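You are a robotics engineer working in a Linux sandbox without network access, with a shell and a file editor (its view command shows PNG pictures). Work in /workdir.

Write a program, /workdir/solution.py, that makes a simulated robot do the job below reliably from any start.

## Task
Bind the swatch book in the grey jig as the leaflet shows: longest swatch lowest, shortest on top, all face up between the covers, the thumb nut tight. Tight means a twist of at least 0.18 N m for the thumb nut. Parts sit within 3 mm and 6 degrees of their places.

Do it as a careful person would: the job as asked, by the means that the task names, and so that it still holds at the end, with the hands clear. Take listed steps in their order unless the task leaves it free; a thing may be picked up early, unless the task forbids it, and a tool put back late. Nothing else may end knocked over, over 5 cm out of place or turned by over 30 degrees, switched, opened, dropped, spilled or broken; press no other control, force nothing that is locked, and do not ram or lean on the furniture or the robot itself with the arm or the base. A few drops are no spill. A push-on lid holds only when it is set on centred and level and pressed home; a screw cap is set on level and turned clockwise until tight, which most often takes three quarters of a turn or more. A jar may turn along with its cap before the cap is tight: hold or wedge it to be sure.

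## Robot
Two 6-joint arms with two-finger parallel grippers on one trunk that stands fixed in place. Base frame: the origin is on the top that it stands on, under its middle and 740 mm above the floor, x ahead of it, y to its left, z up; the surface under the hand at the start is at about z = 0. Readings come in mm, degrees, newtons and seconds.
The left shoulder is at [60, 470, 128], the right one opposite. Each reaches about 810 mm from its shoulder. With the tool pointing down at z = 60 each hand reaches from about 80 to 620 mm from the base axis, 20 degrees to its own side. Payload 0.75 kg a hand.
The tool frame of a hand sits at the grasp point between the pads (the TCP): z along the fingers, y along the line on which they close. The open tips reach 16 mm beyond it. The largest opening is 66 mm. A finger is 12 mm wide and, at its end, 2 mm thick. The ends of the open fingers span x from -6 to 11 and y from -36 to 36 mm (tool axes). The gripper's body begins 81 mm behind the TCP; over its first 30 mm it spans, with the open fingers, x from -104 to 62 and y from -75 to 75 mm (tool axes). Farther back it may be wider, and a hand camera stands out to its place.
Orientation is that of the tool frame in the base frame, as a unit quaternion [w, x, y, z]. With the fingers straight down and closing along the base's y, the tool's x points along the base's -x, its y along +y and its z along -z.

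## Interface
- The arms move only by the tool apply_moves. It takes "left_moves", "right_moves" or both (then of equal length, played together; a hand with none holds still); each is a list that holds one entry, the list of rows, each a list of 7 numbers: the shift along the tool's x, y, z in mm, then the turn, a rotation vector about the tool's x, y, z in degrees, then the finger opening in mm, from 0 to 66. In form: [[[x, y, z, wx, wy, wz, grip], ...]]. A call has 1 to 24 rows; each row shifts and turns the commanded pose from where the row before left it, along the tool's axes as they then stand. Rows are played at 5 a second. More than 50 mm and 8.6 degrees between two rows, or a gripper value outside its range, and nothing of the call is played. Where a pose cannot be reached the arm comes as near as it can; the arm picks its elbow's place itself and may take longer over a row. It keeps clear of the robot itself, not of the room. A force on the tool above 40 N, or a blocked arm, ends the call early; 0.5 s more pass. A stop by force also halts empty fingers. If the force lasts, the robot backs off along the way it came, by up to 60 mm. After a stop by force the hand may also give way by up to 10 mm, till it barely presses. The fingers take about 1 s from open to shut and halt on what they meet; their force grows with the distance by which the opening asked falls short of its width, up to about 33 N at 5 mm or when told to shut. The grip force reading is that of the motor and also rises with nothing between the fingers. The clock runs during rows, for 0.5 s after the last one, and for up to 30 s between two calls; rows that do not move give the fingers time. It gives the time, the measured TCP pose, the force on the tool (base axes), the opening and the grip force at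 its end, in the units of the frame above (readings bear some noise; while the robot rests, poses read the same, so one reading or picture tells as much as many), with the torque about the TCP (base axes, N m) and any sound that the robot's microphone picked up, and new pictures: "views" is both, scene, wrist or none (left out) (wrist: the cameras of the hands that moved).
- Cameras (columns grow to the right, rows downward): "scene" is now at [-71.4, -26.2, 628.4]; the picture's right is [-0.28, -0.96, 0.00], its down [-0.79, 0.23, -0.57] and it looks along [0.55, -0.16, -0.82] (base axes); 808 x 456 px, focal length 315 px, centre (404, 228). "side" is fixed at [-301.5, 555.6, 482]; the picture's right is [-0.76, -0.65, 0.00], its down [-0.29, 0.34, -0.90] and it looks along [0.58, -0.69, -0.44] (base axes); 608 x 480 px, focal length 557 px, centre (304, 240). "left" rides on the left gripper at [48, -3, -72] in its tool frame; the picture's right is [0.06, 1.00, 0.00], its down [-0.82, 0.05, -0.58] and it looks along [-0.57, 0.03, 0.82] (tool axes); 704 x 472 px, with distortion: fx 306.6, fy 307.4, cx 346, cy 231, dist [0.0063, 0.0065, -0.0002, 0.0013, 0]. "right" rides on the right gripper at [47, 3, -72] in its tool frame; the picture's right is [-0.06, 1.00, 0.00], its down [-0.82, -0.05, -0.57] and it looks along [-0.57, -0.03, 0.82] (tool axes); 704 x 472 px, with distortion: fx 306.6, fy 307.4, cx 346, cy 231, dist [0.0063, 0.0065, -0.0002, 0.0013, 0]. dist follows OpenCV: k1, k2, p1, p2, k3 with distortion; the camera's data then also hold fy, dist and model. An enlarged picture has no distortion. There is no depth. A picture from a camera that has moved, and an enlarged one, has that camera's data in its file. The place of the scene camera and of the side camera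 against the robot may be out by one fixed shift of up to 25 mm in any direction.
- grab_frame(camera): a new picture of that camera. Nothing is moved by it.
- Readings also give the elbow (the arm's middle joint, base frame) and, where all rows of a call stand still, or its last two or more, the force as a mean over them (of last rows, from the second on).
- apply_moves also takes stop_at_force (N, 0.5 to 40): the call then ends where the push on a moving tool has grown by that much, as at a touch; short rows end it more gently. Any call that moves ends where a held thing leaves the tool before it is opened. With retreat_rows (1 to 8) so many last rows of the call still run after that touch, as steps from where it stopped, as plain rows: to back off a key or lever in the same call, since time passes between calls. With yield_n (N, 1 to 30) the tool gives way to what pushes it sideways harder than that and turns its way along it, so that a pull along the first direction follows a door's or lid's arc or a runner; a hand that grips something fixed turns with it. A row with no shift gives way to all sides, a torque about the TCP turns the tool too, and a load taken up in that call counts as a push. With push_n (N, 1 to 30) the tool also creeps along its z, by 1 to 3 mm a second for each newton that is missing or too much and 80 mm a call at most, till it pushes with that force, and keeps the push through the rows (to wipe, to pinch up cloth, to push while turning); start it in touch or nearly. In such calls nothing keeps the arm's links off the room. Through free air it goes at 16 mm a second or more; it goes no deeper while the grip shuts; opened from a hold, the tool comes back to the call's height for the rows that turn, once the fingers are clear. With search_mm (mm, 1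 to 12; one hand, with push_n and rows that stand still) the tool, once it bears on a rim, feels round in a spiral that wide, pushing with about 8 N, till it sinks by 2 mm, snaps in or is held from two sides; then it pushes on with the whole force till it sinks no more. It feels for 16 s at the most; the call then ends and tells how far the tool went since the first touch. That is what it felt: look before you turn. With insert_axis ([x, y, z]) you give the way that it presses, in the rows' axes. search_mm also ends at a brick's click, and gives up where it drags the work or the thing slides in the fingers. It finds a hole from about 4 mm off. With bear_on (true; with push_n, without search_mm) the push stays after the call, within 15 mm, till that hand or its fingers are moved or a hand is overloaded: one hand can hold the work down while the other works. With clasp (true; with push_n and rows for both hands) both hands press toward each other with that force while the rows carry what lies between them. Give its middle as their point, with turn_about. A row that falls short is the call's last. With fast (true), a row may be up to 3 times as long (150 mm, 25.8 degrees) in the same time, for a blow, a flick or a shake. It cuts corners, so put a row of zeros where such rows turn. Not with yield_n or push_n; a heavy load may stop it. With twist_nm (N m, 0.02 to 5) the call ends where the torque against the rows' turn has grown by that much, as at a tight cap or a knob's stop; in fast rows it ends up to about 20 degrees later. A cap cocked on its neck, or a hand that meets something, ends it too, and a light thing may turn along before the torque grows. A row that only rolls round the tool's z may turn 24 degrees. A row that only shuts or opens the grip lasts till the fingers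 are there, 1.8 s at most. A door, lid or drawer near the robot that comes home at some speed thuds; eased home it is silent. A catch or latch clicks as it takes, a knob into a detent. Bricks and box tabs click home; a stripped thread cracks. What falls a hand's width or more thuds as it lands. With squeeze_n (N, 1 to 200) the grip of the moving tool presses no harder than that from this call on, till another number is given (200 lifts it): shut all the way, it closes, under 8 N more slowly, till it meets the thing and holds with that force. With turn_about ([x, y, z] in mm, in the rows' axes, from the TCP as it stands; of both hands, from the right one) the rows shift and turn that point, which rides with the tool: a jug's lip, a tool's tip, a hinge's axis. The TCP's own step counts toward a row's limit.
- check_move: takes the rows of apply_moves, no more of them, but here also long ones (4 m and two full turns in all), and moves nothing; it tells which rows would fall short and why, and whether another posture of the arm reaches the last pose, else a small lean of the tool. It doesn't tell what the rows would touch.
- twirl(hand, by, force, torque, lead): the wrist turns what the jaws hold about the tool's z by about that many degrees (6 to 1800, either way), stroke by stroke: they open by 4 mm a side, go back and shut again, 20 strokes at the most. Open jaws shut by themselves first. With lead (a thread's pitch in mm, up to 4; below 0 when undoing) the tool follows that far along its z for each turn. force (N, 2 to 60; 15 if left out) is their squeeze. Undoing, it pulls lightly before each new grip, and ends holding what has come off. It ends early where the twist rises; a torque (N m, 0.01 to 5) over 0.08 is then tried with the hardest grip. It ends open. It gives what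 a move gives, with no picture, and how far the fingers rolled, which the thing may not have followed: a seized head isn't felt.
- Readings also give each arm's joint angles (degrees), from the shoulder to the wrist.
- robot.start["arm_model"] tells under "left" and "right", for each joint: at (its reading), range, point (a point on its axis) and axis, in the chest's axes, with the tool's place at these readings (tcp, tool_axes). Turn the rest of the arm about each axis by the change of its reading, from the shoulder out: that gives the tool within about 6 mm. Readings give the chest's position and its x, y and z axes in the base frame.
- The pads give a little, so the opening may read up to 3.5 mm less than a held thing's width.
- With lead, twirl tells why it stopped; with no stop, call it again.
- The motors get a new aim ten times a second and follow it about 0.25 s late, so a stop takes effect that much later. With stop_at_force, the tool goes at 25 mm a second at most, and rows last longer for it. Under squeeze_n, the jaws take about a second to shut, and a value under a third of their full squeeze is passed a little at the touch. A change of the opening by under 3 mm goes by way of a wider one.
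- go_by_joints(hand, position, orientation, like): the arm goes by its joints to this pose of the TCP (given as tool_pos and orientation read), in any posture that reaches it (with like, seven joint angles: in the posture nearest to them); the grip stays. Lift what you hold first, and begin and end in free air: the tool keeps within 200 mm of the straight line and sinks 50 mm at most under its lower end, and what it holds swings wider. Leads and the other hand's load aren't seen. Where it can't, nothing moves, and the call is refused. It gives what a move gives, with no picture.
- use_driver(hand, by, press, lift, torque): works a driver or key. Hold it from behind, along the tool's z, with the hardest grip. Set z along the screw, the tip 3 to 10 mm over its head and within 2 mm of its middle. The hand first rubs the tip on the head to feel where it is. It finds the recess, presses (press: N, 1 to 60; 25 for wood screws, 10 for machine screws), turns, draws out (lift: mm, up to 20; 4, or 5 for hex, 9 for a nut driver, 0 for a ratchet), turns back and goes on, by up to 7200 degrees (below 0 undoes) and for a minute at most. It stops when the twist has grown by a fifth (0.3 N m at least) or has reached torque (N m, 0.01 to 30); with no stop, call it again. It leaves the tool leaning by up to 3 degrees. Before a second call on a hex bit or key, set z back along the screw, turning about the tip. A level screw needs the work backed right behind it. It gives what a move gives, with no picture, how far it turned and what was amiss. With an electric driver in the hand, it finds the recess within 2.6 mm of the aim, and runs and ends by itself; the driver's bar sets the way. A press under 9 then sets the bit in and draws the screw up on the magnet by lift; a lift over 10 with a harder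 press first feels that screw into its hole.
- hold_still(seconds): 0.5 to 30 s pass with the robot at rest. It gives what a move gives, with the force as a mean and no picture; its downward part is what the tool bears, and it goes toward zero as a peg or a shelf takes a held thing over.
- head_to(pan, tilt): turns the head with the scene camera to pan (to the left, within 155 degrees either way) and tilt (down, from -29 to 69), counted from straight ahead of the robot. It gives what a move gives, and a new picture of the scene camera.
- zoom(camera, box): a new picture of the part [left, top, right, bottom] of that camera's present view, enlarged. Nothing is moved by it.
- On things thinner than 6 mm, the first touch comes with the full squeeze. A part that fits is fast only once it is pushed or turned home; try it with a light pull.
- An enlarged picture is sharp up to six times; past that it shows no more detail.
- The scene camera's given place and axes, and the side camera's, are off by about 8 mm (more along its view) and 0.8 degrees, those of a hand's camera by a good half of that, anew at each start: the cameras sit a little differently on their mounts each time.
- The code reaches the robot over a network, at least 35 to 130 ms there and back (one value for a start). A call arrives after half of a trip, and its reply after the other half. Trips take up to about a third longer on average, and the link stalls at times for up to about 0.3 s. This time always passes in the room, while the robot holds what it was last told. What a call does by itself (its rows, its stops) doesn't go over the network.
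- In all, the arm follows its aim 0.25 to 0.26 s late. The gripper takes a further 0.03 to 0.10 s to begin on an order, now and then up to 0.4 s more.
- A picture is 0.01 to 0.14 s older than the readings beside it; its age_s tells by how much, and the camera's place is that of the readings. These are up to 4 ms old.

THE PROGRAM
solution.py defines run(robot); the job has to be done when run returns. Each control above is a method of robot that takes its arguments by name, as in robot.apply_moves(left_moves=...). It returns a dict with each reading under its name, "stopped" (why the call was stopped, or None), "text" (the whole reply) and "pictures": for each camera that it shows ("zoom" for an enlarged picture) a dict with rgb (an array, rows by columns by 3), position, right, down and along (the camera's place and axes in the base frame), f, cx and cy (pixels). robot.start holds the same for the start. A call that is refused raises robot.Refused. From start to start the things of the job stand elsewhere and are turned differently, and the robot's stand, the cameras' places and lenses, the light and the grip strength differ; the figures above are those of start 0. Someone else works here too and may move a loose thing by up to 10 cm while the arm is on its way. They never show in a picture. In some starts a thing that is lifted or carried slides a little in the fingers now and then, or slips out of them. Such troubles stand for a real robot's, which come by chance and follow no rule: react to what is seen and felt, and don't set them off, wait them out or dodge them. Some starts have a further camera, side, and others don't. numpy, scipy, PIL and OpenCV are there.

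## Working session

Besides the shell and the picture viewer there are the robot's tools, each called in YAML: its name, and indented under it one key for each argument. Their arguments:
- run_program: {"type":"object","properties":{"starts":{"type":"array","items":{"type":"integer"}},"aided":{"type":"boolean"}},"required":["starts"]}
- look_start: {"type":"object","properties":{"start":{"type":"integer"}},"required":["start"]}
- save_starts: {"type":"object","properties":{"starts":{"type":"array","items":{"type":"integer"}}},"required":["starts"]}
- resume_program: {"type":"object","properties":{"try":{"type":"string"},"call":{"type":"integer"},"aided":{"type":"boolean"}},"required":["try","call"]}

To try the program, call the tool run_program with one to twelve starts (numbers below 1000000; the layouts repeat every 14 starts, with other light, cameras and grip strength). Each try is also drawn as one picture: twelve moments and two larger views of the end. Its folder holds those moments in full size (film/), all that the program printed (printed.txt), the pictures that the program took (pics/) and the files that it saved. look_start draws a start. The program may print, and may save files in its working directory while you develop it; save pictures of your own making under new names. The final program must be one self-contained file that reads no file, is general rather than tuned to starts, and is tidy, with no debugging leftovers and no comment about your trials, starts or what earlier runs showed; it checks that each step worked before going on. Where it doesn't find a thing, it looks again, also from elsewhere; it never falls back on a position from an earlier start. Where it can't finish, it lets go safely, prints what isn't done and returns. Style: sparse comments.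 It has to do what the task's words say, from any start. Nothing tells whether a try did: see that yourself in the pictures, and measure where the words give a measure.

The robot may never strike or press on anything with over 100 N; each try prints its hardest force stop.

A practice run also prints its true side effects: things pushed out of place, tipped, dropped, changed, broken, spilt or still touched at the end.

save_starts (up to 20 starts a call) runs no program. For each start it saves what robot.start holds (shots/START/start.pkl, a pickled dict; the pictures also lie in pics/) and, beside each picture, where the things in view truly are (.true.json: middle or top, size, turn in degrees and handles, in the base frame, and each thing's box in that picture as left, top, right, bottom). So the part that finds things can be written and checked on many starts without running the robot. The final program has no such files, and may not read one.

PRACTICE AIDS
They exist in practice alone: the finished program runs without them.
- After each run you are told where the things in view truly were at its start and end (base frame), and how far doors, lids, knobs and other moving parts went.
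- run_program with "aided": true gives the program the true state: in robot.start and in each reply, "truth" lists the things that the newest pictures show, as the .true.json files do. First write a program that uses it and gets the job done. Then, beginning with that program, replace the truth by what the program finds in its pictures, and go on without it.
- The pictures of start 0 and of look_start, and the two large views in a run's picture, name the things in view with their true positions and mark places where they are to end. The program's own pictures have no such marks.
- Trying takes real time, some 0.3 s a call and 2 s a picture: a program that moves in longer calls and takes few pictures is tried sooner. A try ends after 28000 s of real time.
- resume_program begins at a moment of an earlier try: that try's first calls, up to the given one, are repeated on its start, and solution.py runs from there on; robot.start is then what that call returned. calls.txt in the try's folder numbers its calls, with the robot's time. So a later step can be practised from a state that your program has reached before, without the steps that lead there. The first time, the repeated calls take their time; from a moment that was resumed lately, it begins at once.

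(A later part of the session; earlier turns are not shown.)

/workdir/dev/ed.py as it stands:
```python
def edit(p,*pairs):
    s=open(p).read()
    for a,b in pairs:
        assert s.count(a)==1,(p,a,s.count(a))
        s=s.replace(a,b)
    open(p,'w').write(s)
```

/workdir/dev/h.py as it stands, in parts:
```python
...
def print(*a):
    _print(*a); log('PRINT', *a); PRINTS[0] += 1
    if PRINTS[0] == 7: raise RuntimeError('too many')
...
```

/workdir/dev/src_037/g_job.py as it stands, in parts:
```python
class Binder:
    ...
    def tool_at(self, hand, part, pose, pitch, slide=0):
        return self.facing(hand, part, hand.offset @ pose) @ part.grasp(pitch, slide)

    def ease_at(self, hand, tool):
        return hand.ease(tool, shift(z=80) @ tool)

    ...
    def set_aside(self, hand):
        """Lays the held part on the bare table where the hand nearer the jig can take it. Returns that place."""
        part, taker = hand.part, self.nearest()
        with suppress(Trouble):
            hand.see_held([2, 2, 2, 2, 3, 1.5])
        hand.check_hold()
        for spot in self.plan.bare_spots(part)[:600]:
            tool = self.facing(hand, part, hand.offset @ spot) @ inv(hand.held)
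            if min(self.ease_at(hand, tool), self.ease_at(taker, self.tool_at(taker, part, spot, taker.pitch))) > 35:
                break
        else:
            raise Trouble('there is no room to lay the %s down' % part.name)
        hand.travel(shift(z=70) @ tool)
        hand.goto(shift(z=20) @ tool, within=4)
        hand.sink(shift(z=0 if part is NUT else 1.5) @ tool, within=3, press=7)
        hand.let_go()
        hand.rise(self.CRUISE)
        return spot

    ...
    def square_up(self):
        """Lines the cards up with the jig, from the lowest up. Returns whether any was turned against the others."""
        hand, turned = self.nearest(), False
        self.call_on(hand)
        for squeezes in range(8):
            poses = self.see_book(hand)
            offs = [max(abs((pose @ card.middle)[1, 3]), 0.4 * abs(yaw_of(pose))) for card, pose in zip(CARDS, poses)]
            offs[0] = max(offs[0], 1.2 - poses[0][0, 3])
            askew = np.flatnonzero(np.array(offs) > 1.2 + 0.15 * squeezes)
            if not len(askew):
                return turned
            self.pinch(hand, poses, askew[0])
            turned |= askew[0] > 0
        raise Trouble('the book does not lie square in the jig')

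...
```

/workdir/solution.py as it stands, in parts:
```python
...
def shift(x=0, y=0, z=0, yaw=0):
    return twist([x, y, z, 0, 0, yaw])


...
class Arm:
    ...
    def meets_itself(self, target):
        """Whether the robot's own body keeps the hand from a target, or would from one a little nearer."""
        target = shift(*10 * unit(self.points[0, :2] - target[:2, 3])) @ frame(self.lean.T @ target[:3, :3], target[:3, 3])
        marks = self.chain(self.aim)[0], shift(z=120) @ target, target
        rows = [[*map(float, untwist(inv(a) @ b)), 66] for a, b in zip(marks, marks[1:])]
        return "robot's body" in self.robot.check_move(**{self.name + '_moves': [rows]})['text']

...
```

```bash
cd /workdir/dev; python3 - <<'E'
from ed import edit
edit('src/g_job.py',
("""            if min(self.ease_at(hand, tool), self.ease_at(taker, self.tool_at(taker, part, spot, taker.pitch))) > 35:
                break
""","""            visits = (hand, tool), (taker, self.tool_at(taker, part, spot, taker.pitch))
            if all(self.ease_at(*visit) > 35 for visit in visits) and \\
                    not any(arm.meets_itself(shift(-10) @ pose) for arm, pose in visits):
                break
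"""),
("offs[0] = max(offs[0], 1.2 - poses[0][0, 3])","offs[0] = max(offs[0], 0.7 - poses[0][0, 3])"))
E
python3 build.py h.py; python3 -c "import ast;ast.parse(open('/workdir/solution.py').read())"; grep -h "BOOK" ../runs/037_start25/log.txt | cut -c1-170; python3 -c "print([(s,s%14) for s in (102,113,124,135,146,157,168,179,190,201,212,223)])"
```

```text
   BOOK x -0.4 post [-0.4 -0.5] yaws [-0.8  1.2 -2.3 -0.7 -0.8 -1.  -2.6 -2.9  0.3 -0.1] mid [ 0.6 -1.9  2.2  0.3  0.3  0.4  1.5  1.4 -0.6 -0.4]
   BOOK x 0.1 post [-0.5 -0.8] yaws [-0.6 -0.4 -0.6 -0.1 -0.  -0.2 -1.7 -1.6  1.   0.4] mid [-0.  -0.3 -0.1 -0.7 -0.8 -0.6  0.5  0.2 -1.3 -1. ]
   BOOK x -1.2 post [-1.5 -0.1] yaws [-4.4 -3.9 -3.9 -3.1 -3.  -3.  -3.  -2.4 -0.  -0.1] mid [ 5.9  4.9  4.5  3.1  2.8  2.4  2.1  1.4 -0.1 -0. ]
   BOOK x -0.8 post [-1.2 -0.2] yaws [-0.2 -0.2 -0.2  0.6  0.5  0.6  0.7  1.2  3.8  3.2] mid [ 0.   0.   0.1 -0.8 -0.7 -0.7 -0.7 -1.  -2.3 -1.5]
   BOOK x -1.0 post [-1.2 -0.1] yaws [0.2 0.2 0.1 0.9 0.8 0.9 1.  1.5 4.1 3.6] mid [-0.4 -0.4 -0.3 -1.1 -0.9 -0.9 -0.8 -1.1 -2.3 -1.6]
   BOOK x -0.3 post [-0.7 -0.2] yaws [-0.1 -0.1 -0.2  0.5  0.5  0.6  0.6  1.2  3.8  3.1] mid [ 0.   0.   0.  -0.7 -0.6 -0.6 -0.6 -0.9 -2.2 -1.4]
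   BOOK x 0.2 post [-0.5  0.2] yaws [-1.5 -1.5 -1.5 -1.  -0.9 -1.1 -1.  -0.5 -0.  -0. ] mid [2.2 2.1 2.  1.3 1.1 1.1 1.  0.6 0.3 0.3]
   BOOK x -0.0 post [-0.5 -0.1] yaws [0.2 0.2 0.2 0.7 0.7 0.7 0.7 1.1 1.7 1.6] mid [-0.4 -0.4 -0.4 -0.8 -0.8 -0.7 -0.6 -0.8 -1.  -0.7]
   BOOK x -0.6 post [-0.7  0.7] yaws [-1.8 -1.8 -1.8 -1.4 -1.3 -1.5 -1.4 -1.  -0.  -0. ] mid [3.1 3.  2.8 2.1 1.9 1.9 1.7 1.3 0.7 0.7]
   BOOK x -0.8 post [-0.8 -0.2] yaws [-0.1 -0.1 -0.1  0.3  0.4  0.2  0.3  0.7  1.6  1.6] mid [-0.1 -0.1 -0.1 -0.5 -0.6 -0.4 -0.4 -0.7 -1.1 -0.9]
   BOOK x -0.8 post [-0.8 -0.2] yaws [-0.   0.   0.   0.4  0.5  0.4  0.4  0.9  1.7  1.7] mid [-0.2 -0.2 -0.2 -0.6 -0.7 -0.5 -0.5 -0.8 -1.1 -0.9]
   BOOK x 0.4 post [-0.1 -0.2] yaws [-0.3 -0.3 -0.2  0.2  0.2  0.1  0.1  0.6  1.5  1.5] mid [ 0.1  0.1  0.  -0.4 -0.5 -0.4 -0.4 -0.6 -1.  -0.8]
[(102, 4), (113, 1), (124, 12), (135, 9), (146, 6), (157, 3), (168, 0), (179, 11), (190, 8), (201, 5), (212, 2), (223, 13)]
```

run_program:
  starts: [102,113,124,135,146,157,168,179,190,201,212,223]
  aided: false

```text
start 102: the program ran to its end; ended at 993 s after 652 calls; force stops 0; side effects: none; picture: runs/038_start102/film.png
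truly, at the start (base frame, mm): back cover middle [409.0, 121.0, 43.0], turned 4.0 degrees; grey swatch middle [244.0, -279.0, 18.0], turned -93.0 degrees; blue swatch middle [205.0, 235.0, 18.0], turned -67.0 degrees; green swatch middle [276.0, 80.0, 18.0], turned -67.0 degrees; yellow swatch middle [255.0, -449.0, 18.0], turned -93.0 degrees; orange swatch middle [189.0, 320.0, 18.0], turned -67.0 degrees; pink swatch middle [278.0, -195.0, 18.0], turned -93.0 degrees; purple swatch middle [277.0, -365.0, 18.0], turned -93.0 degrees; white swatch middle [271.0, 170.0, 18.0], turned -67.0 degrees; front cover middle [453.0, -240.0, 19.0], turned -170.0 degrees; thumb nut middle [468.0, -334.0, 8.0], turned -98.0 degrees; card rest middle [409.0, 121.0, 8.0], turned 4.0 degrees; card rest middle [222.0, 196.0, 8.0], turned -67.0 degrees; leaflet middle [640.0, 11.0, 133.0], turned -89.0 degrees; card rest middle [242.0, -321.0, 8.0], turned -93.0 degrees; card rest middle [453.0, -240.0, 8.0], turned -170.0 degrees
truly, at the end (base frame, mm): back cover middle [299.0, -49.0, 47.0], turned -90.0 degrees; grey swatch middle [303.0, -50.0, 27.0], turned -90.0 degrees; blue swatch middle [309.0, -50.0, 31.0], turned -90.0 degrees; green swatch middle [316.0, -49.0, 35.0], turned -90.0 degrees; yellow swatch middle [321.0, -49.0, 40.0], turned -90.0 degrees; orange swatch middle [327.0, -49.0, 44.0], turned -90.0 degrees; pink swatch middle [333.0, -49.0, 48.0], turned -90.0 degrees; purple swatch middle [339.0, -49.0, 52.0], turned -90.0 degrees; white swatch middle [345.0, -49.0, 56.0], turned -90.0 degrees; front cover middle [353.0, -49.0, 61.0], turned -89.0 degrees; thumb nut middle [376.0, -49.0, 71.0], turned -77.0 degrees; card rest middle [242.0, -321.0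, 8.0], turned -93.0 degrees; rolled sock middle [322.0, 485.0, 22.0], turned -23.0 degrees; rolled sock middle [250.0, 485.0, 22.0], turned -90.0 degrees; card rest middle [222.0, 196.0, 8.0], turned -67.0 degrees; rolled sock middle [394.0, 485.0, 22.0], turned 44.0 degrees
Trying again: the thumb nut is not where it was
The swatch book is bound.

start 113: the program ran to its end; ended at 956 s after 653 calls; force stops 0; side effects: none; picture: runs/038_start113/film.png
truly, at the start (base frame, mm): back cover middle [456.0, 215.0, 43.0], turned -25.0 degrees; grey swatch middle [255.0, -198.0, 18.0], turned -108.0 degrees; blue swatch middle [237.0, 327.0, 18.0], turned -101.0 degrees; green swatch middle [211.0, 158.0, 18.0], turned -101.0 degrees; yellow swatch middle [219.0, -365.0, 18.0], turned -108.0 degrees; orange swatch middle [270.0, 407.0, 18.0], turned -101.0 degrees; pink swatch middle [310.0, -126.0, 18.0], turned -108.0 degrees; purple swatch middle [262.0, -290.0, 18.0], turned -108.0 degrees; white swatch middle [257.0, 236.0, 18.0], turned -101.0 degrees; front cover middle [435.0, -200.0, 19.0], turned 167.0 degrees; thumb nut middle [501.0, -196.0, 8.0], turned -80.0 degrees; card rest middle [241.0, -238.0, 8.0], turned -108.0 degrees; card rest middle [435.0, -200.0, 8.0], turned 167.0 degrees; card rest middle [456.0, 215.0, 8.0], turned -25.0 degrees; card rest middle [229.0, 285.0, 8.0], turned -101.0 degrees; leaflet middle [644.0, -35.0, 133.0], turned -90.0 degrees
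truly, at the end (base frame, mm): back cover middle [299.0, 0.0, 47.0], turned -91.0 degrees; grey swatch middle [303.0, 0.0, 27.0], turned -91.0 degrees; blue swatch middle [309.0, 0.0, 31.0], turned -91.0 degrees; green swatch middle [315.0, 0.0, 35.0], turned -91.0 degrees; yellow swatch middle [321.0, -1.0, 40.0], turned -90.0 degrees; orange swatch middle [327.0, 0.0, 44.0], turned -90.0 degrees; pink swatch middle [333.0, 0.0, 48.0], turned -90.0 degrees; purple swatch middle [339.0, -1.0, 52.0], turned -90.0 degrees; white swatch middle [345.0, -1.0, 56.0], turned -90.0 degrees; front cover middle [352.0, -1.0, 61.0], turned -90.0 degrees; thumb nut middle [376.0, -1.0, 71.0], turned -47.0 degrees; card rest middle [229.0, 285.0, 8.0], turned -101.0 degrees; card rest middle [241.0, -238.0, 8.0], turned -108.0 degrees; rolled sock middle [322.0, 535.0, 22.0], turned -23.0 degrees; rolled sock middle [250.0, 535.0, 22.0], turned -90.0 degrees; card rest middle [434.0, -200.0, 8.0], turned 167.0 degrees
The swatch book is bound.

start 124: the program ran to its end; ended at 1046 s after 710 calls; force stops 0; side effects: none; picture: runs/038_start124/film.png
truly, at the start (base frame, mm): back cover middle [451.0, 117.0, 43.0], turned 18.0 degrees; grey swatch middle [237.0, -342.0, 18.0], turned -74.0 degrees; blue swatch middle [268.0, 192.0, 18.0], turned -90.0 degrees; green swatch middle [275.0, 22.0, 18.0], turned -90.0 degrees; yellow swatch middle [302.0, -500.0, 18.0], turned -74.0 degrees; orange swatch middle [286.0, 277.0, 18.0], turned -90.0 degrees; pink swatch middle [242.0, -252.0, 18.0], turned -74.0 degrees; purple swatch middle [296.0, -413.0, 18.0], turned -74.0 degrees; white swatch middle [304.0, 107.0, 18.0], turned -90.0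 degrees; front cover middle [441.0, -192.0, 19.0], turned -173.0 degrees; thumb nut middle [410.0, -373.0, 8.0], turned -21.0 degrees; card rest middle [268.0, 149.0, 8.0], turned -90.0 degrees; card rest middle [249.0, -382.0, 8.0], turned -74.0 degrees; card rest middle [451.0, 117.0, 8.0], turned 18.0 degrees; card rest middle [441.0, -192.0, 8.0], turned -173.0 degrees; leaflet middle [641.0, -163.0, 133.0], turned -91.0 degrees
truly, at the end (base frame, mm): back cover middle [299.0, -100.0, 47.0], turned -90.0 degrees; grey swatch middle [303.0, -100.0, 27.0], turned -90.0 degrees; blue swatch middle [309.0, -100.0, 31.0], turned -90.0 degrees; green swatch middle [316.0, -100.0, 35.0], turned -90.0 degrees; yellow swatch middle [321.0, -100.0, 40.0], turned -90.0 degrees; orange swatch middle [327.0, -100.0, 44.0], turned -90.0 degrees; pink swatch middle [333.0, -100.0, 48.0], turned -90.0 degrees; purple swatch middle [339.0, -100.0, 52.0], turned -90.0 degrees; white swatch middle [345.0, -100.0, 56.0], turned -90.0 degrees; front cover middle [352.0, -100.0, 61.0], turned -90.0 degrees; thumb nut middle [376.0, -100.0, 71.0], turned 5.0 degrees; rolled sock middle [322.0, 435.0, 22.0], turned -23.0 degrees; rolled sock middle [250.0, 435.0, 22.0], turned -90.0 degrees; card rest middle [249.0, -382.0, 8.0], turned -74.0 degrees; rolled sock middle [394.0, 435.0, 22.0], turned 44.0 degrees; rolled face cloth middle [322.0, 510.0, 29.0], turned 178.0 degrees
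The swatch book is bound.

start 135: the program ran to its end; ended at 567 s after 350 calls; force stops 0; side effects: none; picture: runs/038_start135/film.png
truly, at the start (base frame, mm): back cover middle [466.0, 265.0, 43.0], turned 3.0 degrees; grey swatch middle [228.0, -143.0, 18.0], turned -109.0 degrees; blue swatch middle [320.0, 344.0, 18.0], turned -91.0 degrees; green swatch middle [323.0, 174.0, 18.0], turned -91.0 degrees; yellow swatch middle [189.0, -310.0, 18.0], turned -109.0 degrees; orange swatch middle [339.0, 429.0, 18.0], turned -91.0 degrees; pink swatch middle [284.0, -73.0, 18.0], turned -109.0 degrees; purple swatch middle [234.0, -235.0, 18.0], turned -109.0 degrees; white swatch middle [355.0, 259.0, 18.0], turned -91.0 degrees; front cover middle [450.0, -6.0, 19.0], turned -168.0 degrees; thumb nut middle [497.0, -225.0, 8.0], turned -66.0 degrees; card rest middle [450.0, -6.0, 8.0], turned -168.0 degrees; card rest middle [319.0, 302.0, 8.0], turned -91.0 degrees; card rest middle [214.0, -183.0, 8.0], turned -109.0 degrees; card rest middle [466.0, 265.0, 8.0], turned 3.0 degrees; leaflet middle [654.0, 35.0, 133.0], turned -93.0 degrees
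truly, at the end (base frame, mm): back cover middle [298.0, 49.0, 47.0], turned -90.0 degrees; grey swatch middle [303.0, 50.0, 27.0], turned -90.0 degrees; blue swatch middle [308.0, 49.0, 31.0], turned -90.0 degrees; green swatch middle [315.0, 50.0, 36.0], turned -90.0 degrees; yellow swatch middle [321.0, 50.0, 40.0], turned -90.0 degrees; orange swatch middle [336.0, 130.0, 15.0], turned 88.0 degrees; pink swatch middle [284.0, -73.0, 18.0], turned -109.0 degrees; purple swatch middle [234.0, -235.0, 18.0], turned -109.0 degrees; white swatch middle [354.0, 259.0, 18.0], turned -91.0 degrees; front cover middle [450.0, -6.0, 19.0], turned -168.0 degrees; thumb nut middle [497.0, -225.0, 8.0], turned -66.0 degrees; card rest middle [214.0, -183.0, 8.0], turned -109.0 degrees; card rest middle [450.0, -6.0, 8.0], turned -168.0 degrees; card rest middle [319.0, 302.0, 8.0], turned -91.0 degrees; card rest middle [466.0, 265.0, 8.0], turned 3.0 degrees; leaflet middle [654.0, 35.0, 133.0], turned -93.0 degrees
Trying again: the left hand met something: stopped in row 15 (left hand): the held thing left the tool; the commanded pose is now the measured one
Trying again: the 128 mm swatch is not where it was
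Trying again: this is not the 128 mm swatch
Trying again: the 128 mm swatch is not where it was
Trying again: this is not the 128 mm swatch
Trying again: the 128 mm swatch is not where it was
Trying again: this is not the 128 mm swatch
^^^^^^^^^^^^^^^^^^^^^^^^^^
  File "solution.py", line 1358, in print
    if PRINTS[0] == 7: raise RuntimeError('too many')
                       ^^^^^^^^^^^^^^^^^^^^^^^^^^^^^^
RuntimeError: too many

start 146: the program ran to its end; ended at 162 s after 77 calls; force stops 0; side effects: none; picture: runs/038_start146/film.png
truly, at the start (base frame, mm): back cover middle [384.0, 255.0, 43.0], turned -3.0 degrees; grey swatch middle [241.0, -181.0, 18.0], turned -70.0 degrees; blue swatch middle [253.0, 342.0, 18.0], turned -90.0 degrees; green swatch middle [258.0, 172.0, 18.0], turned -90.0 degrees; yellow swatch middle [317.0, -334.0, 18.0], turned -70.0 degrees; orange swatch middle [271.0, 427.0, 18.0], turned -90.0 degrees; pink swatch middle [239.0, -91.0, 18.0], turned -70.0 degrees; purple swatch middle [304.0, -248.0, 18.0], turned -70.0 degrees; white swatch middle [288.0, 257.0, 18.0], turned -90.0 degrees; front cover middle [461.0, -59.0, 19.0], turned -172.0 degrees; thumb nut middle [467.0, -248.0, 8.0], turned -80.0 degrees; card rest middle [384.0, 255.0, 8.0], turned -3.0 degrees; card rest middle [253.0, 299.0, 8.0], turned -90.0 degrees; card rest middle [255.0, -220.0, 8.0], turned -70.0 degrees; card rest middle [461.0, -59.0, 8.0], turned -172.0 degrees; leaflet middle [636.0, 107.0, 133.0], turned -96.0 degrees
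truly, at the end (base frame, mm): back cover middle [295.0, 50.0, 49.0], turned -90.0 degrees; grey swatch middle [241.0, -181.0, 18.0], turned -70.0 degrees; blue swatch middle [253.0, 342.0, 18.0], turned -90.0 degrees; green swatch middle [258.0, 172.0, 18.0], turned -90.0 degrees; yellow swatch middle [317.0, -334.0, 18.0], turned -70.0 degrees; orange swatch middle [271.0, 427.0, 18.0], turned -90.0 degrees; pink swatch middle [239.0, -91.0, 18.0], turned -70.0 degrees; purple swatch middle [304.0, -248.0, 18.0], turned -70.0 degrees; white swatch middle [288.0, 257.0, 18.0], turned -90.0 degrees; front cover middle [461.0, -59.0, 19.0], turned -172.0 degrees; thumb nut middle [467.0, -248.0, 8.0], turned -80.0 degrees; card rest middle [461.0, -59.0, 8.0], turned -172.0 degrees; card rest middle [383.0, 256.0, 8.0], turned -3.0 degrees; card rest middle [253.0, 299.0, 8.0], turned -90.0 degrees; card rest middle [255.0, -220.0, 8.0], turned -70.0 degrees; leaflet middle [636.0, 107.0, 133.0], turned -96.0 degrees
Trying again: the back cover has slipped out
Trying again: the back cover is not where it was
Trying again: the back cover is not where it was
Trying again: the back cover is not where it was
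Trying again: the back cover is not where it was
Trying again: the back cover is not where it was
Trying again: the back cover is not where it was
^^^^^^^^^^^^^^^^^^^^^^^^^^
  File "solution.py", line 1358, in print
    if PRINTS[0] == 7: raise RuntimeError('too many')
                       ^^^^^^^^^^^^^^^^^^^^^^^^^^^^^^
RuntimeError: too many

start 157: the program ran to its end; ended at 1168 s after 804 calls; force stops 0; side effects: none; picture: runs/038_start157/film.png
truly, at the start (base frame, mm): back cover middle [453.0, 165.0, 43.0], turned 0.0 degrees; grey swatch middle [289.0, -230.0, 18.0], turned -96.0 degrees; blue swatch middle [255.0, 295.0, 18.0], turned -75.0 degrees; green swatch middle [305.0, 132.0, 18.0], turned -75.0 degrees; yellow swatch middle [288.0, -401.0, 18.0], turned -96.0 degrees; orange swatch middle [251.0, 382.0, 18.0], turned -75.0 degrees; pink swatch middle [328.0, -149.0, 18.0], turned -96.0 degrees; purple swatch middle [316.0, -318.0, 18.0], turned -96.0 degrees; white swatch middle [312.0, 222.0, 18.0], turned -75.0 degrees; front cover middle [444.0, -172.0, 19.0], turned -163.0 degrees; thumb nut middle [484.0, -252.0, 8.0], turned 87.0 degrees; card rest middle [266.0, 254.0, 8.0], turned -75.0 degrees; card rest middle [453.0, 165.0, 8.0], turned 0.0 degrees; card rest middle [285.0, -272.0, 8.0], turned -96.0 degrees; card rest middle [444.0, -172.0, 8.0], turned -163.0 degrees; leaflet middle [629.0, 49.0, 133.0], turned -84.0 degrees
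truly, at the end (base frame, mm): back cover middle [292.0, -5.0, 49.0], turned -88.0 degrees; grey swatch middle [297.0, -4.0, 29.0], turned -87.0 degrees; blue swatch middle [303.0, -4.0, 33.0], turned -87.0 degrees; green swatch middle [309.0, -3.0, 37.0], turned -87.0 degrees; yellow swatch middle [315.0, -4.0, 41.0], turned -87.0 degrees; orange swatch middle [320.0, -3.0, 45.0], turned -87.0 degrees; pink swatch middle [327.0, -3.0, 49.0], turned -86.0 degrees; purple swatch middle [332.0, -3.0, 53.0], turned -85.0 degrees; white swatch middle [339.0, -3.0, 57.0], turned -85.0 degrees; front cover middle [345.0, -3.0, 62.0], turned -85.0 degrees; thumb nut middle [369.0, -2.0, 71.0], turned 131.0 degrees; card rest middle [285.0, -272.0, 8.0], turned -96.0 degrees; card rest middle [266.0, 254.0, 8.0], turned -75.0 degrees; rolled sock middle [322.0, 535.0, 22.0], turned -23.0 degrees; rolled sock middle [250.0, 535.0, 22.0], turned -90.0 degrees; rolled sock middle [394.0, 535.0, 22.0], turned 44.0 degrees
Trying again: the thumb nut is not where it was
Trying again: the book does not show in the jig
Trying again: the book does not show in the jig
Not done: the book does not show in the jig. Still to be fitted: nothing.

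start 168: the program ran to its end; ended at 954 s after 647 calls; force stops 0; side effects: none; picture: runs/038_start168/film.png
truly, at the start (base frame, mm): back cover middle [427.0, 163.0, 43.0], turned 20.0 degrees; grey swatch middle [246.0, -333.0, 18.0], turned -70.0 degrees; blue swatch middle [192.0, 181.0, 18.0], turned -65.0 degrees; green swatch middle [270.0, 30.0, 18.0], turned -65.0 degrees; yellow swatch middle [320.0, -488.0, 18.0], turned -70.0 degrees; orange swatch middle [172.0, 266.0, 18.0], turned -65.0 degrees; pink swatch middle [246.0, -243.0, 18.0], turned -70.0 degrees; purple swatch middle [308.0, -401.0, 18.0], turned -70.0 degrees; white swatch middle [261.0, 120.0, 18.0], turned -65.0 degrees; front cover middle [468.0, -219.0, 19.0], turned -153.0 degrees; thumb nut middle [431.0, -394.0, 8.0], turned -93.0 degrees; card rest middle [427.0, 163.0, 8.0], turned 20.0 degrees; card rest middle [210.0, 143.0, 8.0], turned -65.0 degrees; leaflet middle [631.0, -7.0, 133.0], turned -90.0 degrees; card rest middle [260.0, -373.0, 8.0], turned -70.0 degrees; card rest middle [468.0, -219.0, 8.0], turned -153.0 degrees
truly, at the end (base frame, mm): back cover middle [299.0, -100.0, 47.0], turned -90.0 degrees; grey swatch middle [303.0, -100.0, 27.0], turned -90.0 degrees; blue swatch middle [309.0, -100.0, 31.0], turned -90.0 degrees; green swatch middle [316.0, -100.0, 35.0], turned -90.0 degrees; yellow swatch middle [322.0, -100.0, 40.0], turned -90.0 degrees; orange swatch middle [328.0, -100.0, 44.0], turned -90.0 degrees; pink swatch middle [333.0, -100.0, 48.0], turned -90.0 degrees; purple swatch middle [339.0, -100.0, 52.0], turned -89.0 degrees; white swatch middle [345.0, -100.0, 56.0], turned -89.0 degrees;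 front cover middle [353.0, -100.0, 61.0], turned -89.0 degrees; thumb nut middle [376.0, -100.0, 71.0], turned -54.0 degrees; card rest middle [260.0, -374.0, 8.0], turned -70.0 degrees; rolled sock middle [322.0, 435.0, 22.0], turned -23.0 degrees; rolled sock middle [250.0, 435.0, 22.0], turned -90.0 degrees; rolled sock middle [394.0, 435.0, 22.0], turned 44.0 degrees; rolled face cloth middle [322.0, 510.0, 29.0], turned 178.0 degrees
The swatch book is bound.

start 179: the program ran to its end; ended at 1009 s after 679 calls; force stops 0; side effects: none; picture: runs/038_start179/film.png
truly, at the start (base frame, mm): back cover middle [398.0, 329.0, 43.0], turned 9.0 degrees; grey swatch middle [202.0, -171.0, 18.0], turned -111.0 degrees; blue swatch middle [234.0, 317.0, 18.0], turned -101.0 degrees; green swatch middle [206.0, 149.0, 18.0], turned -101.0 degrees; yellow swatch middle [158.0, -336.0, 18.0], turned -111.0 degrees; orange swatch middle [268.0, 396.0, 18.0], turned -101.0 degrees; pink swatch middle [260.0, -102.0, 18.0], turned -111.0 degrees; purple swatch middle [205.0, -263.0, 18.0], turned -111.0 degrees; white swatch middle [253.0, 226.0, 18.0], turned -101.0 degrees; front cover middle [401.0, -138.0, 19.0], turned -177.0 degrees; thumb nut middle [473.0, -154.0, 8.0], turned 167.0 degrees; card rest middle [401.0, -138.0, 8.0], turned -177.0 degrees; card rest middle [398.0, 329.0, 8.0], turned 9.0 degrees; card rest middle [226.0, 275.0, 8.0], turned -101.0 degrees; card rest middle [186.0, -211.0, 8.0], turned -111.0 degrees; leaflet middle [641.0, 63.0, 133.0], turned -91.0 degrees
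truly, at the end (base frame, mm): back cover middle [299.0, 50.0, 47.0], turned -90.0 degrees; grey swatch middle [303.0, 50.0, 27.0], turned -90.0 degrees; blue swatch middle [309.0, 50.0, 31.0], turned -90.0 degrees; green swatch middle [315.0, 50.0, 35.0], turned -90.0 degrees; yellow swatch middle [321.0, 50.0, 40.0], turned -91.0 degrees; orange swatch middle [327.0, 50.0, 44.0], turned -90.0 degrees; pink swatch middle [333.0, 50.0, 48.0], turned -90.0 degrees; purple swatch middle [339.0, 49.0, 52.0], turned -89.0 degrees; white swatch middle [345.0, 49.0, 56.0], turned -89.0 degrees; front cover middle [352.0, 49.0, 61.0], turned -89.0 degrees; thumb nut middle [376.0, 50.0, 71.0], turned -42.0 degrees; card rest middle [225.0, 275.0, 8.0], turned -101.0 degrees; card rest middle [398.0, 329.0, 8.0], turned 9.0 degrees; card rest middle [187.0, -211.0, 8.0], turned -111.0 degrees; card rest middle [401.0, -138.0, 8.0], turned -177.0 degrees; rolled sock middle [322.0, 585.0, 22.0], turned -23.0 degrees
The swatch book is bound.

start 190: the program ran to its end; ended at 1189 s after 822 calls; force stops 0; side effects: none; picture: runs/038_start190/film.png
truly, at the start (base frame, mm): back cover middle [425.0, 150.0, 43.0], turned 11.0 degrees; grey swatch middle [271.0, -327.0, 18.0], turned -83.0 degrees; blue swatch middle [269.0, 221.0, 18.0], turned -97.0 degrees; green swatch middle [255.0, 51.0, 18.0], turned -97.0 degrees; yellow swatch middle [309.0, -494.0, 18.0], turned -83.0 degrees; orange swatch middle [297.0, 303.0, 18.0], turned -97.0 degrees; pink swatch middle [291.0, -239.0, 18.0], turned -83.0 degrees; purple swatch middle [317.0, -407.0, 18.0], turned -83.0 degrees; white swatch middle [295.0, 132.0, 18.0], turned -97.0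 degrees; front cover middle [429.0, -233.0, 19.0], turned -175.0 degrees; thumb nut middle [421.0, -360.0, 8.0], turned 74.0 degrees; card rest middle [425.0, 150.0, 8.0], turned 11.0 degrees; card rest middle [264.0, 178.0, 8.0], turned -97.0 degrees; card rest middle [276.0, -369.0, 8.0], turned -83.0 degrees; card rest middle [429.0, -233.0, 8.0], turned -175.0 degrees; leaflet middle [620.0, -132.0, 133.0], turned -94.0 degrees
truly, at the end (base frame, mm): back cover middle [299.0, -100.0, 47.0], turned -90.0 degrees; grey swatch middle [303.0, -99.0, 27.0], turned -90.0 degrees; blue swatch middle [309.0, -99.0, 31.0], turned -90.0 degrees; green swatch middle [316.0, -99.0, 35.0], turned -90.0 degrees; yellow swatch middle [321.0, -99.0, 40.0], turned -90.0 degrees; orange swatch middle [327.0, -99.0, 44.0], turned -90.0 degrees; pink swatch middle [334.0, -99.0, 48.0], turned -90.0 degrees; purple swatch middle [339.0, -100.0, 52.0], turned -90.0 degrees; white swatch middle [346.0, -99.0, 56.0], turned -90.0 degrees; front cover middle [352.0, -99.0, 61.0], turned -90.0 degrees; thumb nut middle [376.0, -100.0, 71.0], turned 130.0 degrees; card rest middle [276.0, -369.0, 8.0], turned -83.0 degrees; rolled sock middle [322.0, 435.0, 22.0], turned -23.0 degrees; rolled sock middle [250.0, 435.0, 22.0], turned -90.0 degrees; rolled sock middle [394.0, 435.0, 22.0], turned 44.0 degrees; rolled face cloth middle [322.0, 510.0, 29.0], turned 178.0 degrees
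Trying again: this is not the 176 mm swatch
Trying again: this is not the 140 mm swatch
Trying again: the thumb nut is not where it was
The swatch book is bound.

start 201: the program ran to its end; ended at 1026 s after 717 calls; force stops 0; side effects: none; picture: runs/038_start201/film.png
truly, at the start (base frame, mm): back cover middle [450.0, 98.0, 43.0], turned 3.0 degrees; grey swatch middle [231.0, -291.0, 18.0], turned -81.0 degrees; blue swatch middle [283.0, 261.0, 18.0], turned -102.0 degrees; green swatch middle [254.0, 93.0, 18.0], turned -102.0 degrees; yellow swatch middle [276.0, -456.0, 18.0], turned -81.0 degrees; orange swatch middle [317.0, 340.0, 18.0], turned -102.0 degrees; pink swatch middle [247.0, -203.0, 18.0], turned -81.0 degrees; purple swatch middle [280.0, -369.0, 18.0], turned -81.0 degrees; white swatch middle [301.0, 170.0, 18.0], turned -102.0 degrees; front cover middle [433.0, -193.0, 19.0], turned 144.0 degrees; thumb nut middle [424.0, -359.0, 8.0], turned -99.0 degrees; card rest middle [450.0, 98.0, 8.0], turned 3.0 degrees; card rest middle [274.0, 219.0, 8.0], turned -102.0 degrees; card rest middle [238.0, -333.0, 8.0], turned -81.0 degrees; leaflet middle [609.0, -66.0, 133.0], turned -89.0 degrees; card rest middle [433.0, -193.0, 8.0], turned 144.0 degrees
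truly, at the end (base frame, mm): back cover middle [299.0, -49.0, 47.0], turned -90.0 degrees; grey swatch middle [304.0, -49.0, 27.0], turned -90.0 degrees; blue swatch middle [309.0, -49.0, 31.0], turned -90.0 degrees; green swatch middle [316.0, -49.0, 35.0], turned -90.0 degrees; yellow swatch middle [322.0, -50.0, 40.0], turned -90.0 degrees; orange swatch middle [327.0, -50.0, 44.0], turned -90.0 degrees; pink swatch middle [334.0, -50.0, 48.0], turned -90.0 degrees; purple swatch middle [339.0, -51.0, 52.0], turned -88.0 degrees; white swatch middle [345.0, -50.0, 56.0], turned -88.0 degrees; front cover middle [352.0, -50.0, 61.0], turned -90.0 degrees; thumb nut middle [376.0, -50.0, 71.0], turned -62.0 degrees; card rest middle [238.0, -333.0, 8.0], turned -81.0 degrees; card rest middle [274.0, 219.0, 8.0], turned -102.0 degrees; rolled sock middle [322.0, 485.0, 22.0], turned -23.0 degrees; rolled sock middle [250.0, 485.0, 22.0], turned -90.0 degrees; rolled sock middle [394.0, 485.0, 22.0], turned 44.0 degrees
The swatch book is bound.

start 212: the program ran to its end; ended at 1102 s after 773 calls; force stops 0; side effects: none; picture: runs/038_start212/film.png
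truly, at the start (base frame, mm): back cover middle [488.0, 282.0, 38.0], turned 1.0 degrees; grey swatch middle [227.0, -164.0, 18.0], turned -78.0 degrees; blue swatch middle [277.0, 330.0, 18.0], turned -110.0 degrees; green swatch middle [224.0, 169.0, 18.0], turned -110.0 degrees; yellow swatch middle [279.0, -327.0, 18.0], turned -78.0 degrees; orange swatch middle [323.0, 404.0, 18.0], turned -110.0 degrees; pink swatch middle [240.0, -75.0, 18.0], turned -78.0 degrees; purple swatch middle [280.0, -240.0, 18.0], turned -78.0 degrees; white swatch middle [282.0, 238.0, 18.0], turned -110.0 degrees; front cover middle [428.0, -61.0, 19.0], turned -171.0 degrees; thumb nut middle [426.0, -209.0, 8.0], turned -13.0 degrees; card rest middle [428.0, -61.0, 8.0], turned -171.0 degrees; card rest middle [236.0, -206.0, 8.0], turned -78.0 degrees; card rest middle [262.0, 291.0, 8.0], turned -110.0 degrees; card rest middle [454.0, 269.0, 8.0], turned -1.0 degrees; leaflet middle [620.0, 162.0, 133.0], turned -91.0 degrees
truly, at the end (base frame, mm): back cover middle [299.0, 51.0, 47.0], turned -90.0 degrees; grey swatch middle [303.0, 51.0, 27.0], turned -90.0 degrees; blue swatch middle [310.0, 50.0, 31.0], turned -90.0 degrees; green swatch middle [315.0, 50.0, 35.0], turned -90.0 degrees; yellow swatch middle [322.0, 50.0, 40.0], turned -90.0 degrees; orange swatch middle [327.0, 50.0, 44.0], turned -90.0 degrees; pink swatch middle [333.0, 49.0, 48.0], turned -89.0 degrees; purple swatch middle [339.0, 49.0, 52.0], turned -89.0 degrees; white swatch middle [345.0, 49.0, 56.0], turned -89.0 degrees; front cover middle [353.0, 49.0, 61.0], turned -89.0 degrees; thumb nut middle [376.0, 51.0, 71.0], turned 148.0 degrees; card rest middle [262.0, 291.0, 8.0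], turned -110.0 degrees; card rest middle [236.0, -206.0, 8.0], turned -78.0 degrees; card rest middle [453.0, 270.0, 8.0], turned -1.0 degrees; rolled sock middle [322.0, 585.0, 22.0], turned -23.0 degrees; rolled sock middle [250.0, 585.0, 22.0], turned -90.0 degrees
Trying again: this is not the 164 mm swatch
The swatch book is bound.

start 223: the program ran to its end; ended at 1075 s after 719 calls; force stops 0; side effects: none; picture: runs/038_start223/film.png
truly, at the start (base frame, mm): back cover middle [444.0, 224.0, 43.0], turned 2.0 degrees; grey swatch middle [225.0, -279.0, 18.0], turned -88.0 degrees; blue swatch middle [263.0, 232.0, 18.0], turned -75.0 degrees; green swatch middle [312.0, 69.0, 18.0], turned -75.0 degrees; yellow swatch middle [250.0, -448.0, 18.0], turned -88.0 degrees; orange swatch middle [258.0, 319.0, 18.0], turned -75.0 degrees; pink swatch middle [251.0, -193.0, 18.0], turned -88.0 degrees; purple swatch middle [264.0, -363.0, 18.0], turned -88.0 degrees; white swatch middle [319.0, 159.0, 18.0], turned -75.0 degrees; front cover middle [409.0, -232.0, 19.0], turned 149.0 degrees; thumb nut middle [376.0, -346.0, 8.0], turned -60.0 degrees; card rest middle [274.0, 191.0, 8.0], turned -75.0 degrees; card rest middle [409.0, -232.0, 8.0], turned 149.0 degrees; card rest middle [444.0, 224.0, 8.0], turned 2.0 degrees; card rest middle [226.0, -322.0, 8.0], turned -88.0 degrees; leaflet middle [617.0, -152.0, 133.0], turned -96.0 degrees
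truly, at the end (base frame, mm): back cover middle [299.0, -50.0, 47.0], turned -90.0 degrees; grey swatch middle [303.0, -50.0, 27.0], turned -90.0 degrees; blue swatch middle [309.0, -50.0, 31.0], turned -90.0 degrees; green swatch middle [316.0, -50.0, 35.0], turned -90.0 degrees; yellow swatch middle [322.0, -50.0, 40.0], turned -90.0 degrees; orange swatch middle [327.0, -50.0, 44.0], turned -90.0 degrees; pink swatch middle [333.0, -50.0, 48.0], turned -90.0 degrees; purple swatch middle [339.0, -50.0, 52.0], turned -89.0 degrees; white swatch middle [345.0, -50.0, 56.0], turned -89.0 degrees; front cover middle [352.0, -49.0, 61.0], turned -91.0 degrees; thumb nut middle [376.0, -50.0, 71.0], turned -52.0 degrees; card rest middle [226.0, -322.0, 8.0], turned -88.0 degrees; rolled sock middle [322.0, 485.0, 22.0], turned -23.0 degrees; rolled sock middle [250.0, 485.0, 22.0], turned -90.0 degrees; card rest middle [408.0, -232.0, 8.0], turned 149.0 degrees; card rest middle [273.0, 191.0, 8.0], turned -75.0 degrees
The swatch book is bound.
```

View /workdir/runs/038_start135/film.png

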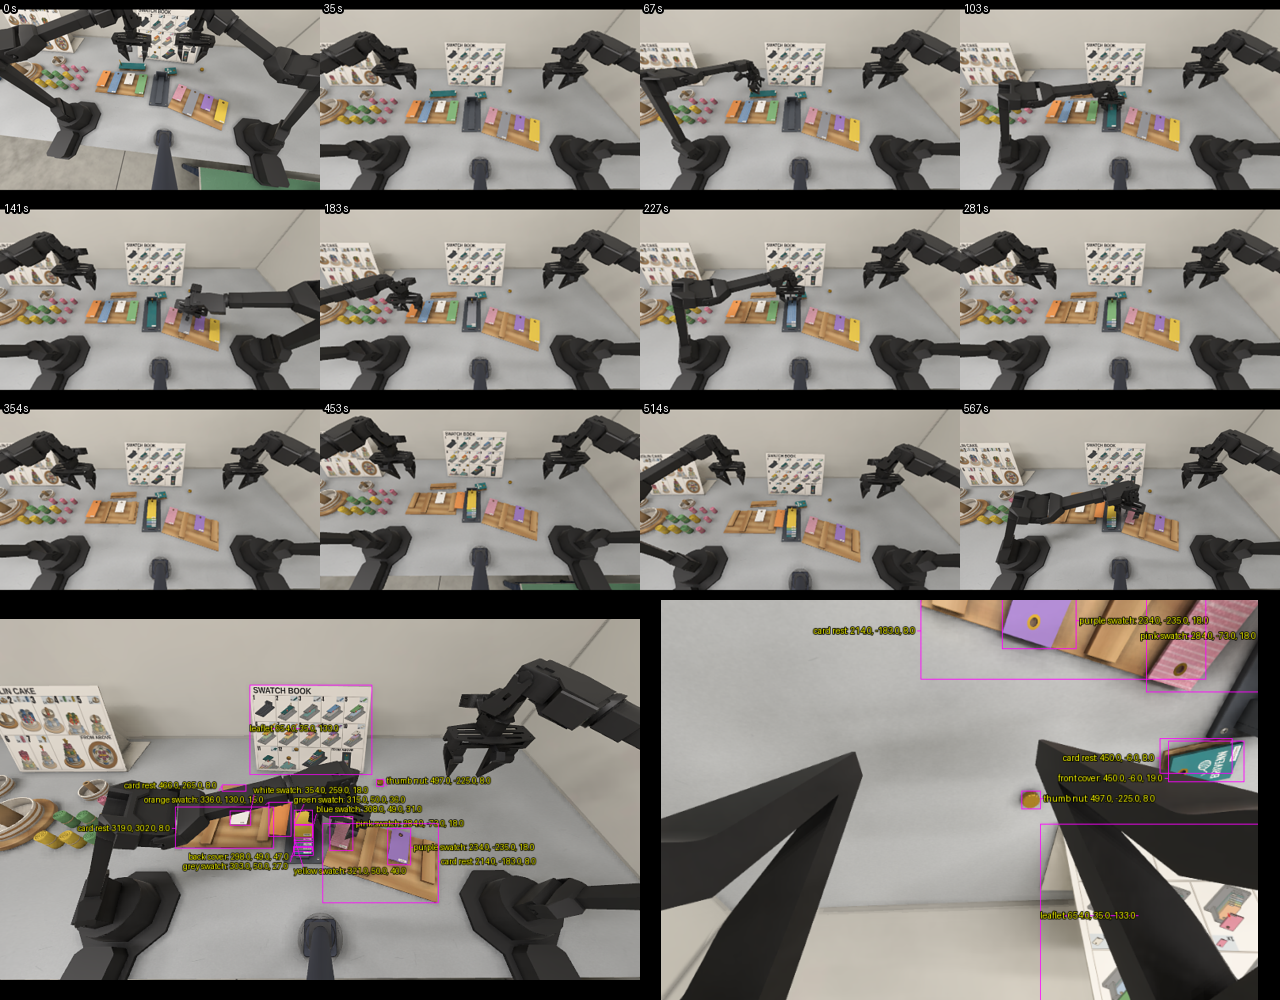

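```bash
cd /workdir/runs; n=$(grep -n "^add \['128" 038_start135/log.txt | cut -d: -f1); tail -n +$n 038_start135/log.txt | cut -c1-230 | head -70; ls 038_start135 038_start135/film
```

```text
add ['128 mm swatch'] call 236 t 346
way_for ['128 mm swatch'] call 236 t 346
   way left (0, 0) True
sight ['left', '128 mm swatch'] call 238 t 354
  #85 sight/see_jig jig_shape [375.7  48.3   0.5   0.   -0.    0.2] d [-0.1  0.2  0.1  0.  -0.  -0. ] sup [0.98, 0.97]
  #86 sight/see_jig jig_shape [375.7  48.3   0.5   0.   -0.    0.2] d [-0.1  0.2  0.1  0.  -0.  -0. ] sup [0.98, 0.97]
  #87 sight/see_post tip_shape [375.5  48.3  75.5  -0.   -0.    0.3] d [-0.4  0.1 -0.  -0.  -0.   0. ] sup [1.0]
   POST [-0.2  0. ] jig [375.7  48.3   0.5   0.    0.    0.3]
  #88 look_for/match 128 mm swatch [387.4 431.8  19.3   0.8   0.7  -0.6] d [ 2.   5.8 -1.7  0.8  0.7 -0.6] sup [1.0, 1.0, 1.0, 1.0]
seize ['left', '128 mm swatch'] call 242 t 366
  #89 seize/match 128 mm swatch [387.2 428.4  20.6  -0.1  -0.4  -1.1] d [-1.5 -1.7  0.3 -0.1 -0.4 -0.4] sup [1.0, 1.0, 0.0, 1.0]
    sink add/seize True 1.2,-1.0,6.9 -0.4,-1.0,2.8 -0.7,-0.7,1.0 rot [ 0.2  0.5 -0.2] F [0.6, 0.2, 1.2] elbow 130
  #90 seize/match 128 mm swatch [387.2 428.4  20.4  -0.    0.   -1.2] d [ 0.2 -0.2  0.1 -0.1  0.  -0.1] sup [1.0, 1.0, 0.0, 1.0]
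    sink add/seize True -1.1,-0.6,11.0 0.2,1.0,5.9 -0.5,-0.4,3.1 0.1,-0.6,0.5 rot [0.4 0.1 0. ] F [1.5, -0.7, 2.4] elbow 130
put_in ['left'] call 253 t 381
hover ['left'] call 253 t 381
  STOPPED apply_moves stopped in row 15 (left hand): the held thing left the tool; the commanded pose is now the measured one
    mv travel/goto miss [ 3.  33.3 -7.8] F [3.9, -5.4, -0.4] w 0.2 part [ 2.9 33.8 89.2  1.2  0.   0.3]
TROUBLE in hover the left hand met something: stopped in row 15 (left hand): the held thing left the tool; the commanded pose is now the measured one
TROUBLE in put_in the left hand met something: stopped in row 15 (left hand): the held thing left the tool; the commanded pose is now the measured one
PRINT Trying again: the left hand met something: stopped in row 15 (left hand): the held thing left the tool; the commanded pose is now the measured one
recover [] call 254 t 385
survey [] call 255 t 387
way_for ['128 mm swatch'] call 262 t 394
   way left (0, 0) True
sight ['left', '128 mm swatch'] call 264 t 403
  #91 sight/see_jig jig_shape [375.2  48.5   0.8   0.1   0.4   0.2] d [-0.5  0.2  0.3  0.1  0.4 -0.1] sup [0.69, 1.0]
  #92 sight/see_jig jig_shape [376.3  48.4   0.4   0.   -0.7   0.5] d [ 0.6  0.2 -0.   0.  -0.7  0.3] sup [0.77, 1.0]
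  #93 sight/see_post tip_shape [375.   48.2  74.9  -0.   -0.    0.3] d [ 0.1  0.  -0.  -0.  -0.  -0. ] sup [1.0]
   POST [-0.   0.1] jig [375.   48.2  -0.1   0.    0.    0.3]
  #94 look_for/match 128 mm swatch [382.6 107.1  27.2  -0.4   1.5   0.2] d [  3.4 -17.7   6.2  -0.5   1.5   4.2] sup [0.13, 0.72, 0.75, 0.43]
  #95 look_for/match 128 mm swatch [399.7 147.9  13.4   0.6   0.7  -8.7] d [17.6 24.1 -7.6  0.6  0.7 -4.7] sup [0.09, 0.0, 0.0, 0.43]
  #96 add/look_for 128 mm swatch [400.5 147.4  12.8  -0.4   0.4  -9.1] d [18.4 23.7 -8.2 -0.4  0.4 -5.1] sup [0.07, 0.16, 0.12, 0.46]
  #97 look_for/match 128 mm swatch [384.  110.7  25.6   3.9  -3.   -0.8] d [  4.5 -14.1   4.6   4.   -2.8   3.2] sup [0.13, 0.67, 0.88, 0.25]
  #98 look_for/match 128 mm swatch [377.8 144.6  33.1   0.8  18.2  -8.2] d [-4.  19.3 12.1  0.2 18.2 -4.2] sup [0.07, 0.72, 0.14]
  #99 add/look_for 128 mm swatch [381.6 145.7  27.5  -2.2  15.9  -9.5] d [-0.4 20.7  6.5 -2.8 15.8 -5.5] sup [0.16, 0.83, 0.25]
PRINT Trying again: the 128 mm swatch is not where it was
recover [] call 269 t 412
survey [] call 269 t 412
way_for ['128 mm swatch'] call 276 t 424
   way left (20, 0) True
sight ['left', '128 mm swatch'] call 278 t 431
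  #100 sight/see_jig jig_shape [373.1  46.6   1.1   0.    0.5  -0.2] d [-1.9 -1.5  1.2  0.   0.5 -0.5] sup [0.71, 0.98]
  #101 sight/see_jig jig_shape [366.3  45.2  -2.9   0.1  -1.8   0.7] d [-8.7 -2.9 -2.9  0.1 -1.8  0.4] sup [0.73, 0.64]
  #102 sight/see_post tip_shape [374.5  47.2  76.5   0.    0.    0.3] d [ 0.6  0.2  0.   0.   0.  -0. ] sup [0.84]
   POST [0.6 0.2] jig [373.9  47.    1.5   0.    0.    0.3]
  #103 look_for/match 128 mm swatch [327.4 -89.   16.9  -0.2   3.4 -18.3] d [ 2.5 -1.3 -4.1 -0.7  3.3 -0.3] sup [0.98, 1.0, 0.75, 1.0]
PRINT Trying again: this is not the 128 mm swatch
recover [] call 286 t 446
survey [] call 286 t 446
way_for ['128 mm swatch'] call 292 t 453
   way left (0, 0) True
sight ['left', '128 mm swatch'] call 293 t 453
  #104 sight/see_jig jig_shape [375.7  48.5   0.2  -0.   -0.5   0.7] d [ 1.8  1.5 -1.3 -0.  -0.5  0.4] sup [0.8, 1.0]
  #105 sight/see_jig jig_shape [374.5  48.5   0.3  -0.2   1.3   0.2] d [ 0.7  1.6 -1.2 -0.2  1.3 -0.1] sup [0.74, 0.92]
  #106 sight/see_post tip_shape [375.2  48.3  74.9  -0.   -0.    0.3] d [-0.  0. -0. -0. -0.  0.] sup [1.0]
   POST [0.2 0.1] jig [374.9  48.2  -0.1   0.    0.    0.3]
  #107 look_for/match 128 mm swatch [407.3  88.3  22.    0.3  -1.4 -13.6] d [ 27.2 -37.8   0.9   0.4  -1.4 -11.6] sup [0.23, 0.06, 0.0, 0.39]
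  #108 look_for/match 128 mm swatch [401.7 147.1  12.3   0.3   0.5  -9.4] d [19.5 20.8 -8.7  0.3  0.5 -7.4] sup [0.09, 0.0, 0.12, 0.54]
  #109 add/look_for 128 mm swatch [404.5 147.    9.1   2.9   2.4  -8.9] d [ 22.3  20.8 -12.    2.9   2.4  -6.9] sup [0.07, 0.28, 0.12, 0.39]
  #110 look_for/match 128 mm swatch [412.2  86.4  15.9  -1.7   7.1 -14.9] d [ 32.1 -39.5  -5.1  -1.9   7.1 -12.9] sup [0.25, 0.17, 0.43]
  #111 look_for/match 128 mm swatch [377.  145.2  32.3   1.9  16.1  -8.1] d [-5.1 18.  11.3  1.6 16.1 -6.1] sup [0.07, 0.67, 0.18]
  #112 add/look_for 128 mm swatch [371.4 145.3  36.3  -0.1  11.  -10. ] d [-10.7  18.   15.3  -0.3  11.   -8. ] sup [0.19, 0.67, 0.18]
PRINT Trying again: the 128 mm swatch is not where it was
recover [] call 301 t 473
survey [] call 301 t 473
way_for ['128 mm swatch'] call 308 t 484
   way left (20, 0) True
sight ['left', '128 mm swatch'] call 310 t 492
  #113 sight/see_jig jig_shape [373.3  46.5   0.9   0.    0.6  -0.2] d [-1.7 -1.8  1.1  0.   0.6 -0.5] sup [0.75, 0.98]
038_start135:
calls.txt
film
film.png
log.txt
more.pkl
pics
printed.txt
rec.pkl
solution.py

038_start135/film:
00_0s.png
01_35s.png
02_67s.png
03_103s.png
04_141s.png
05_183s.png
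06_227s.png
07_281s.png
08_354s.png
09_453s.png
10_514s.png
11_567s.png
```

```bash
cd /workdir/dev; python3 v.py 038_start135 90 94 107 91; cat v.py; sed -n 250,258p ../runs/038_start135/calls.txt | cut -c1-200
```

```text
from dbg import *
r=Rec(sys.argv[1]); ims=[r.show(int(i)) for i in sys.argv[2:]]; sheet(ims,2 if len(ims)<=4 else 3)
250 376.8 s apply_moves
251 377.7 s apply_moves
252 379.4 s apply_moves
253 381.2 s apply_moves
254 384.9 s apply_moves
255 386.6 s apply_moves
256 391.9 s apply_moves
257 393.9 s apply_moves
258 395.0 s head_to
```

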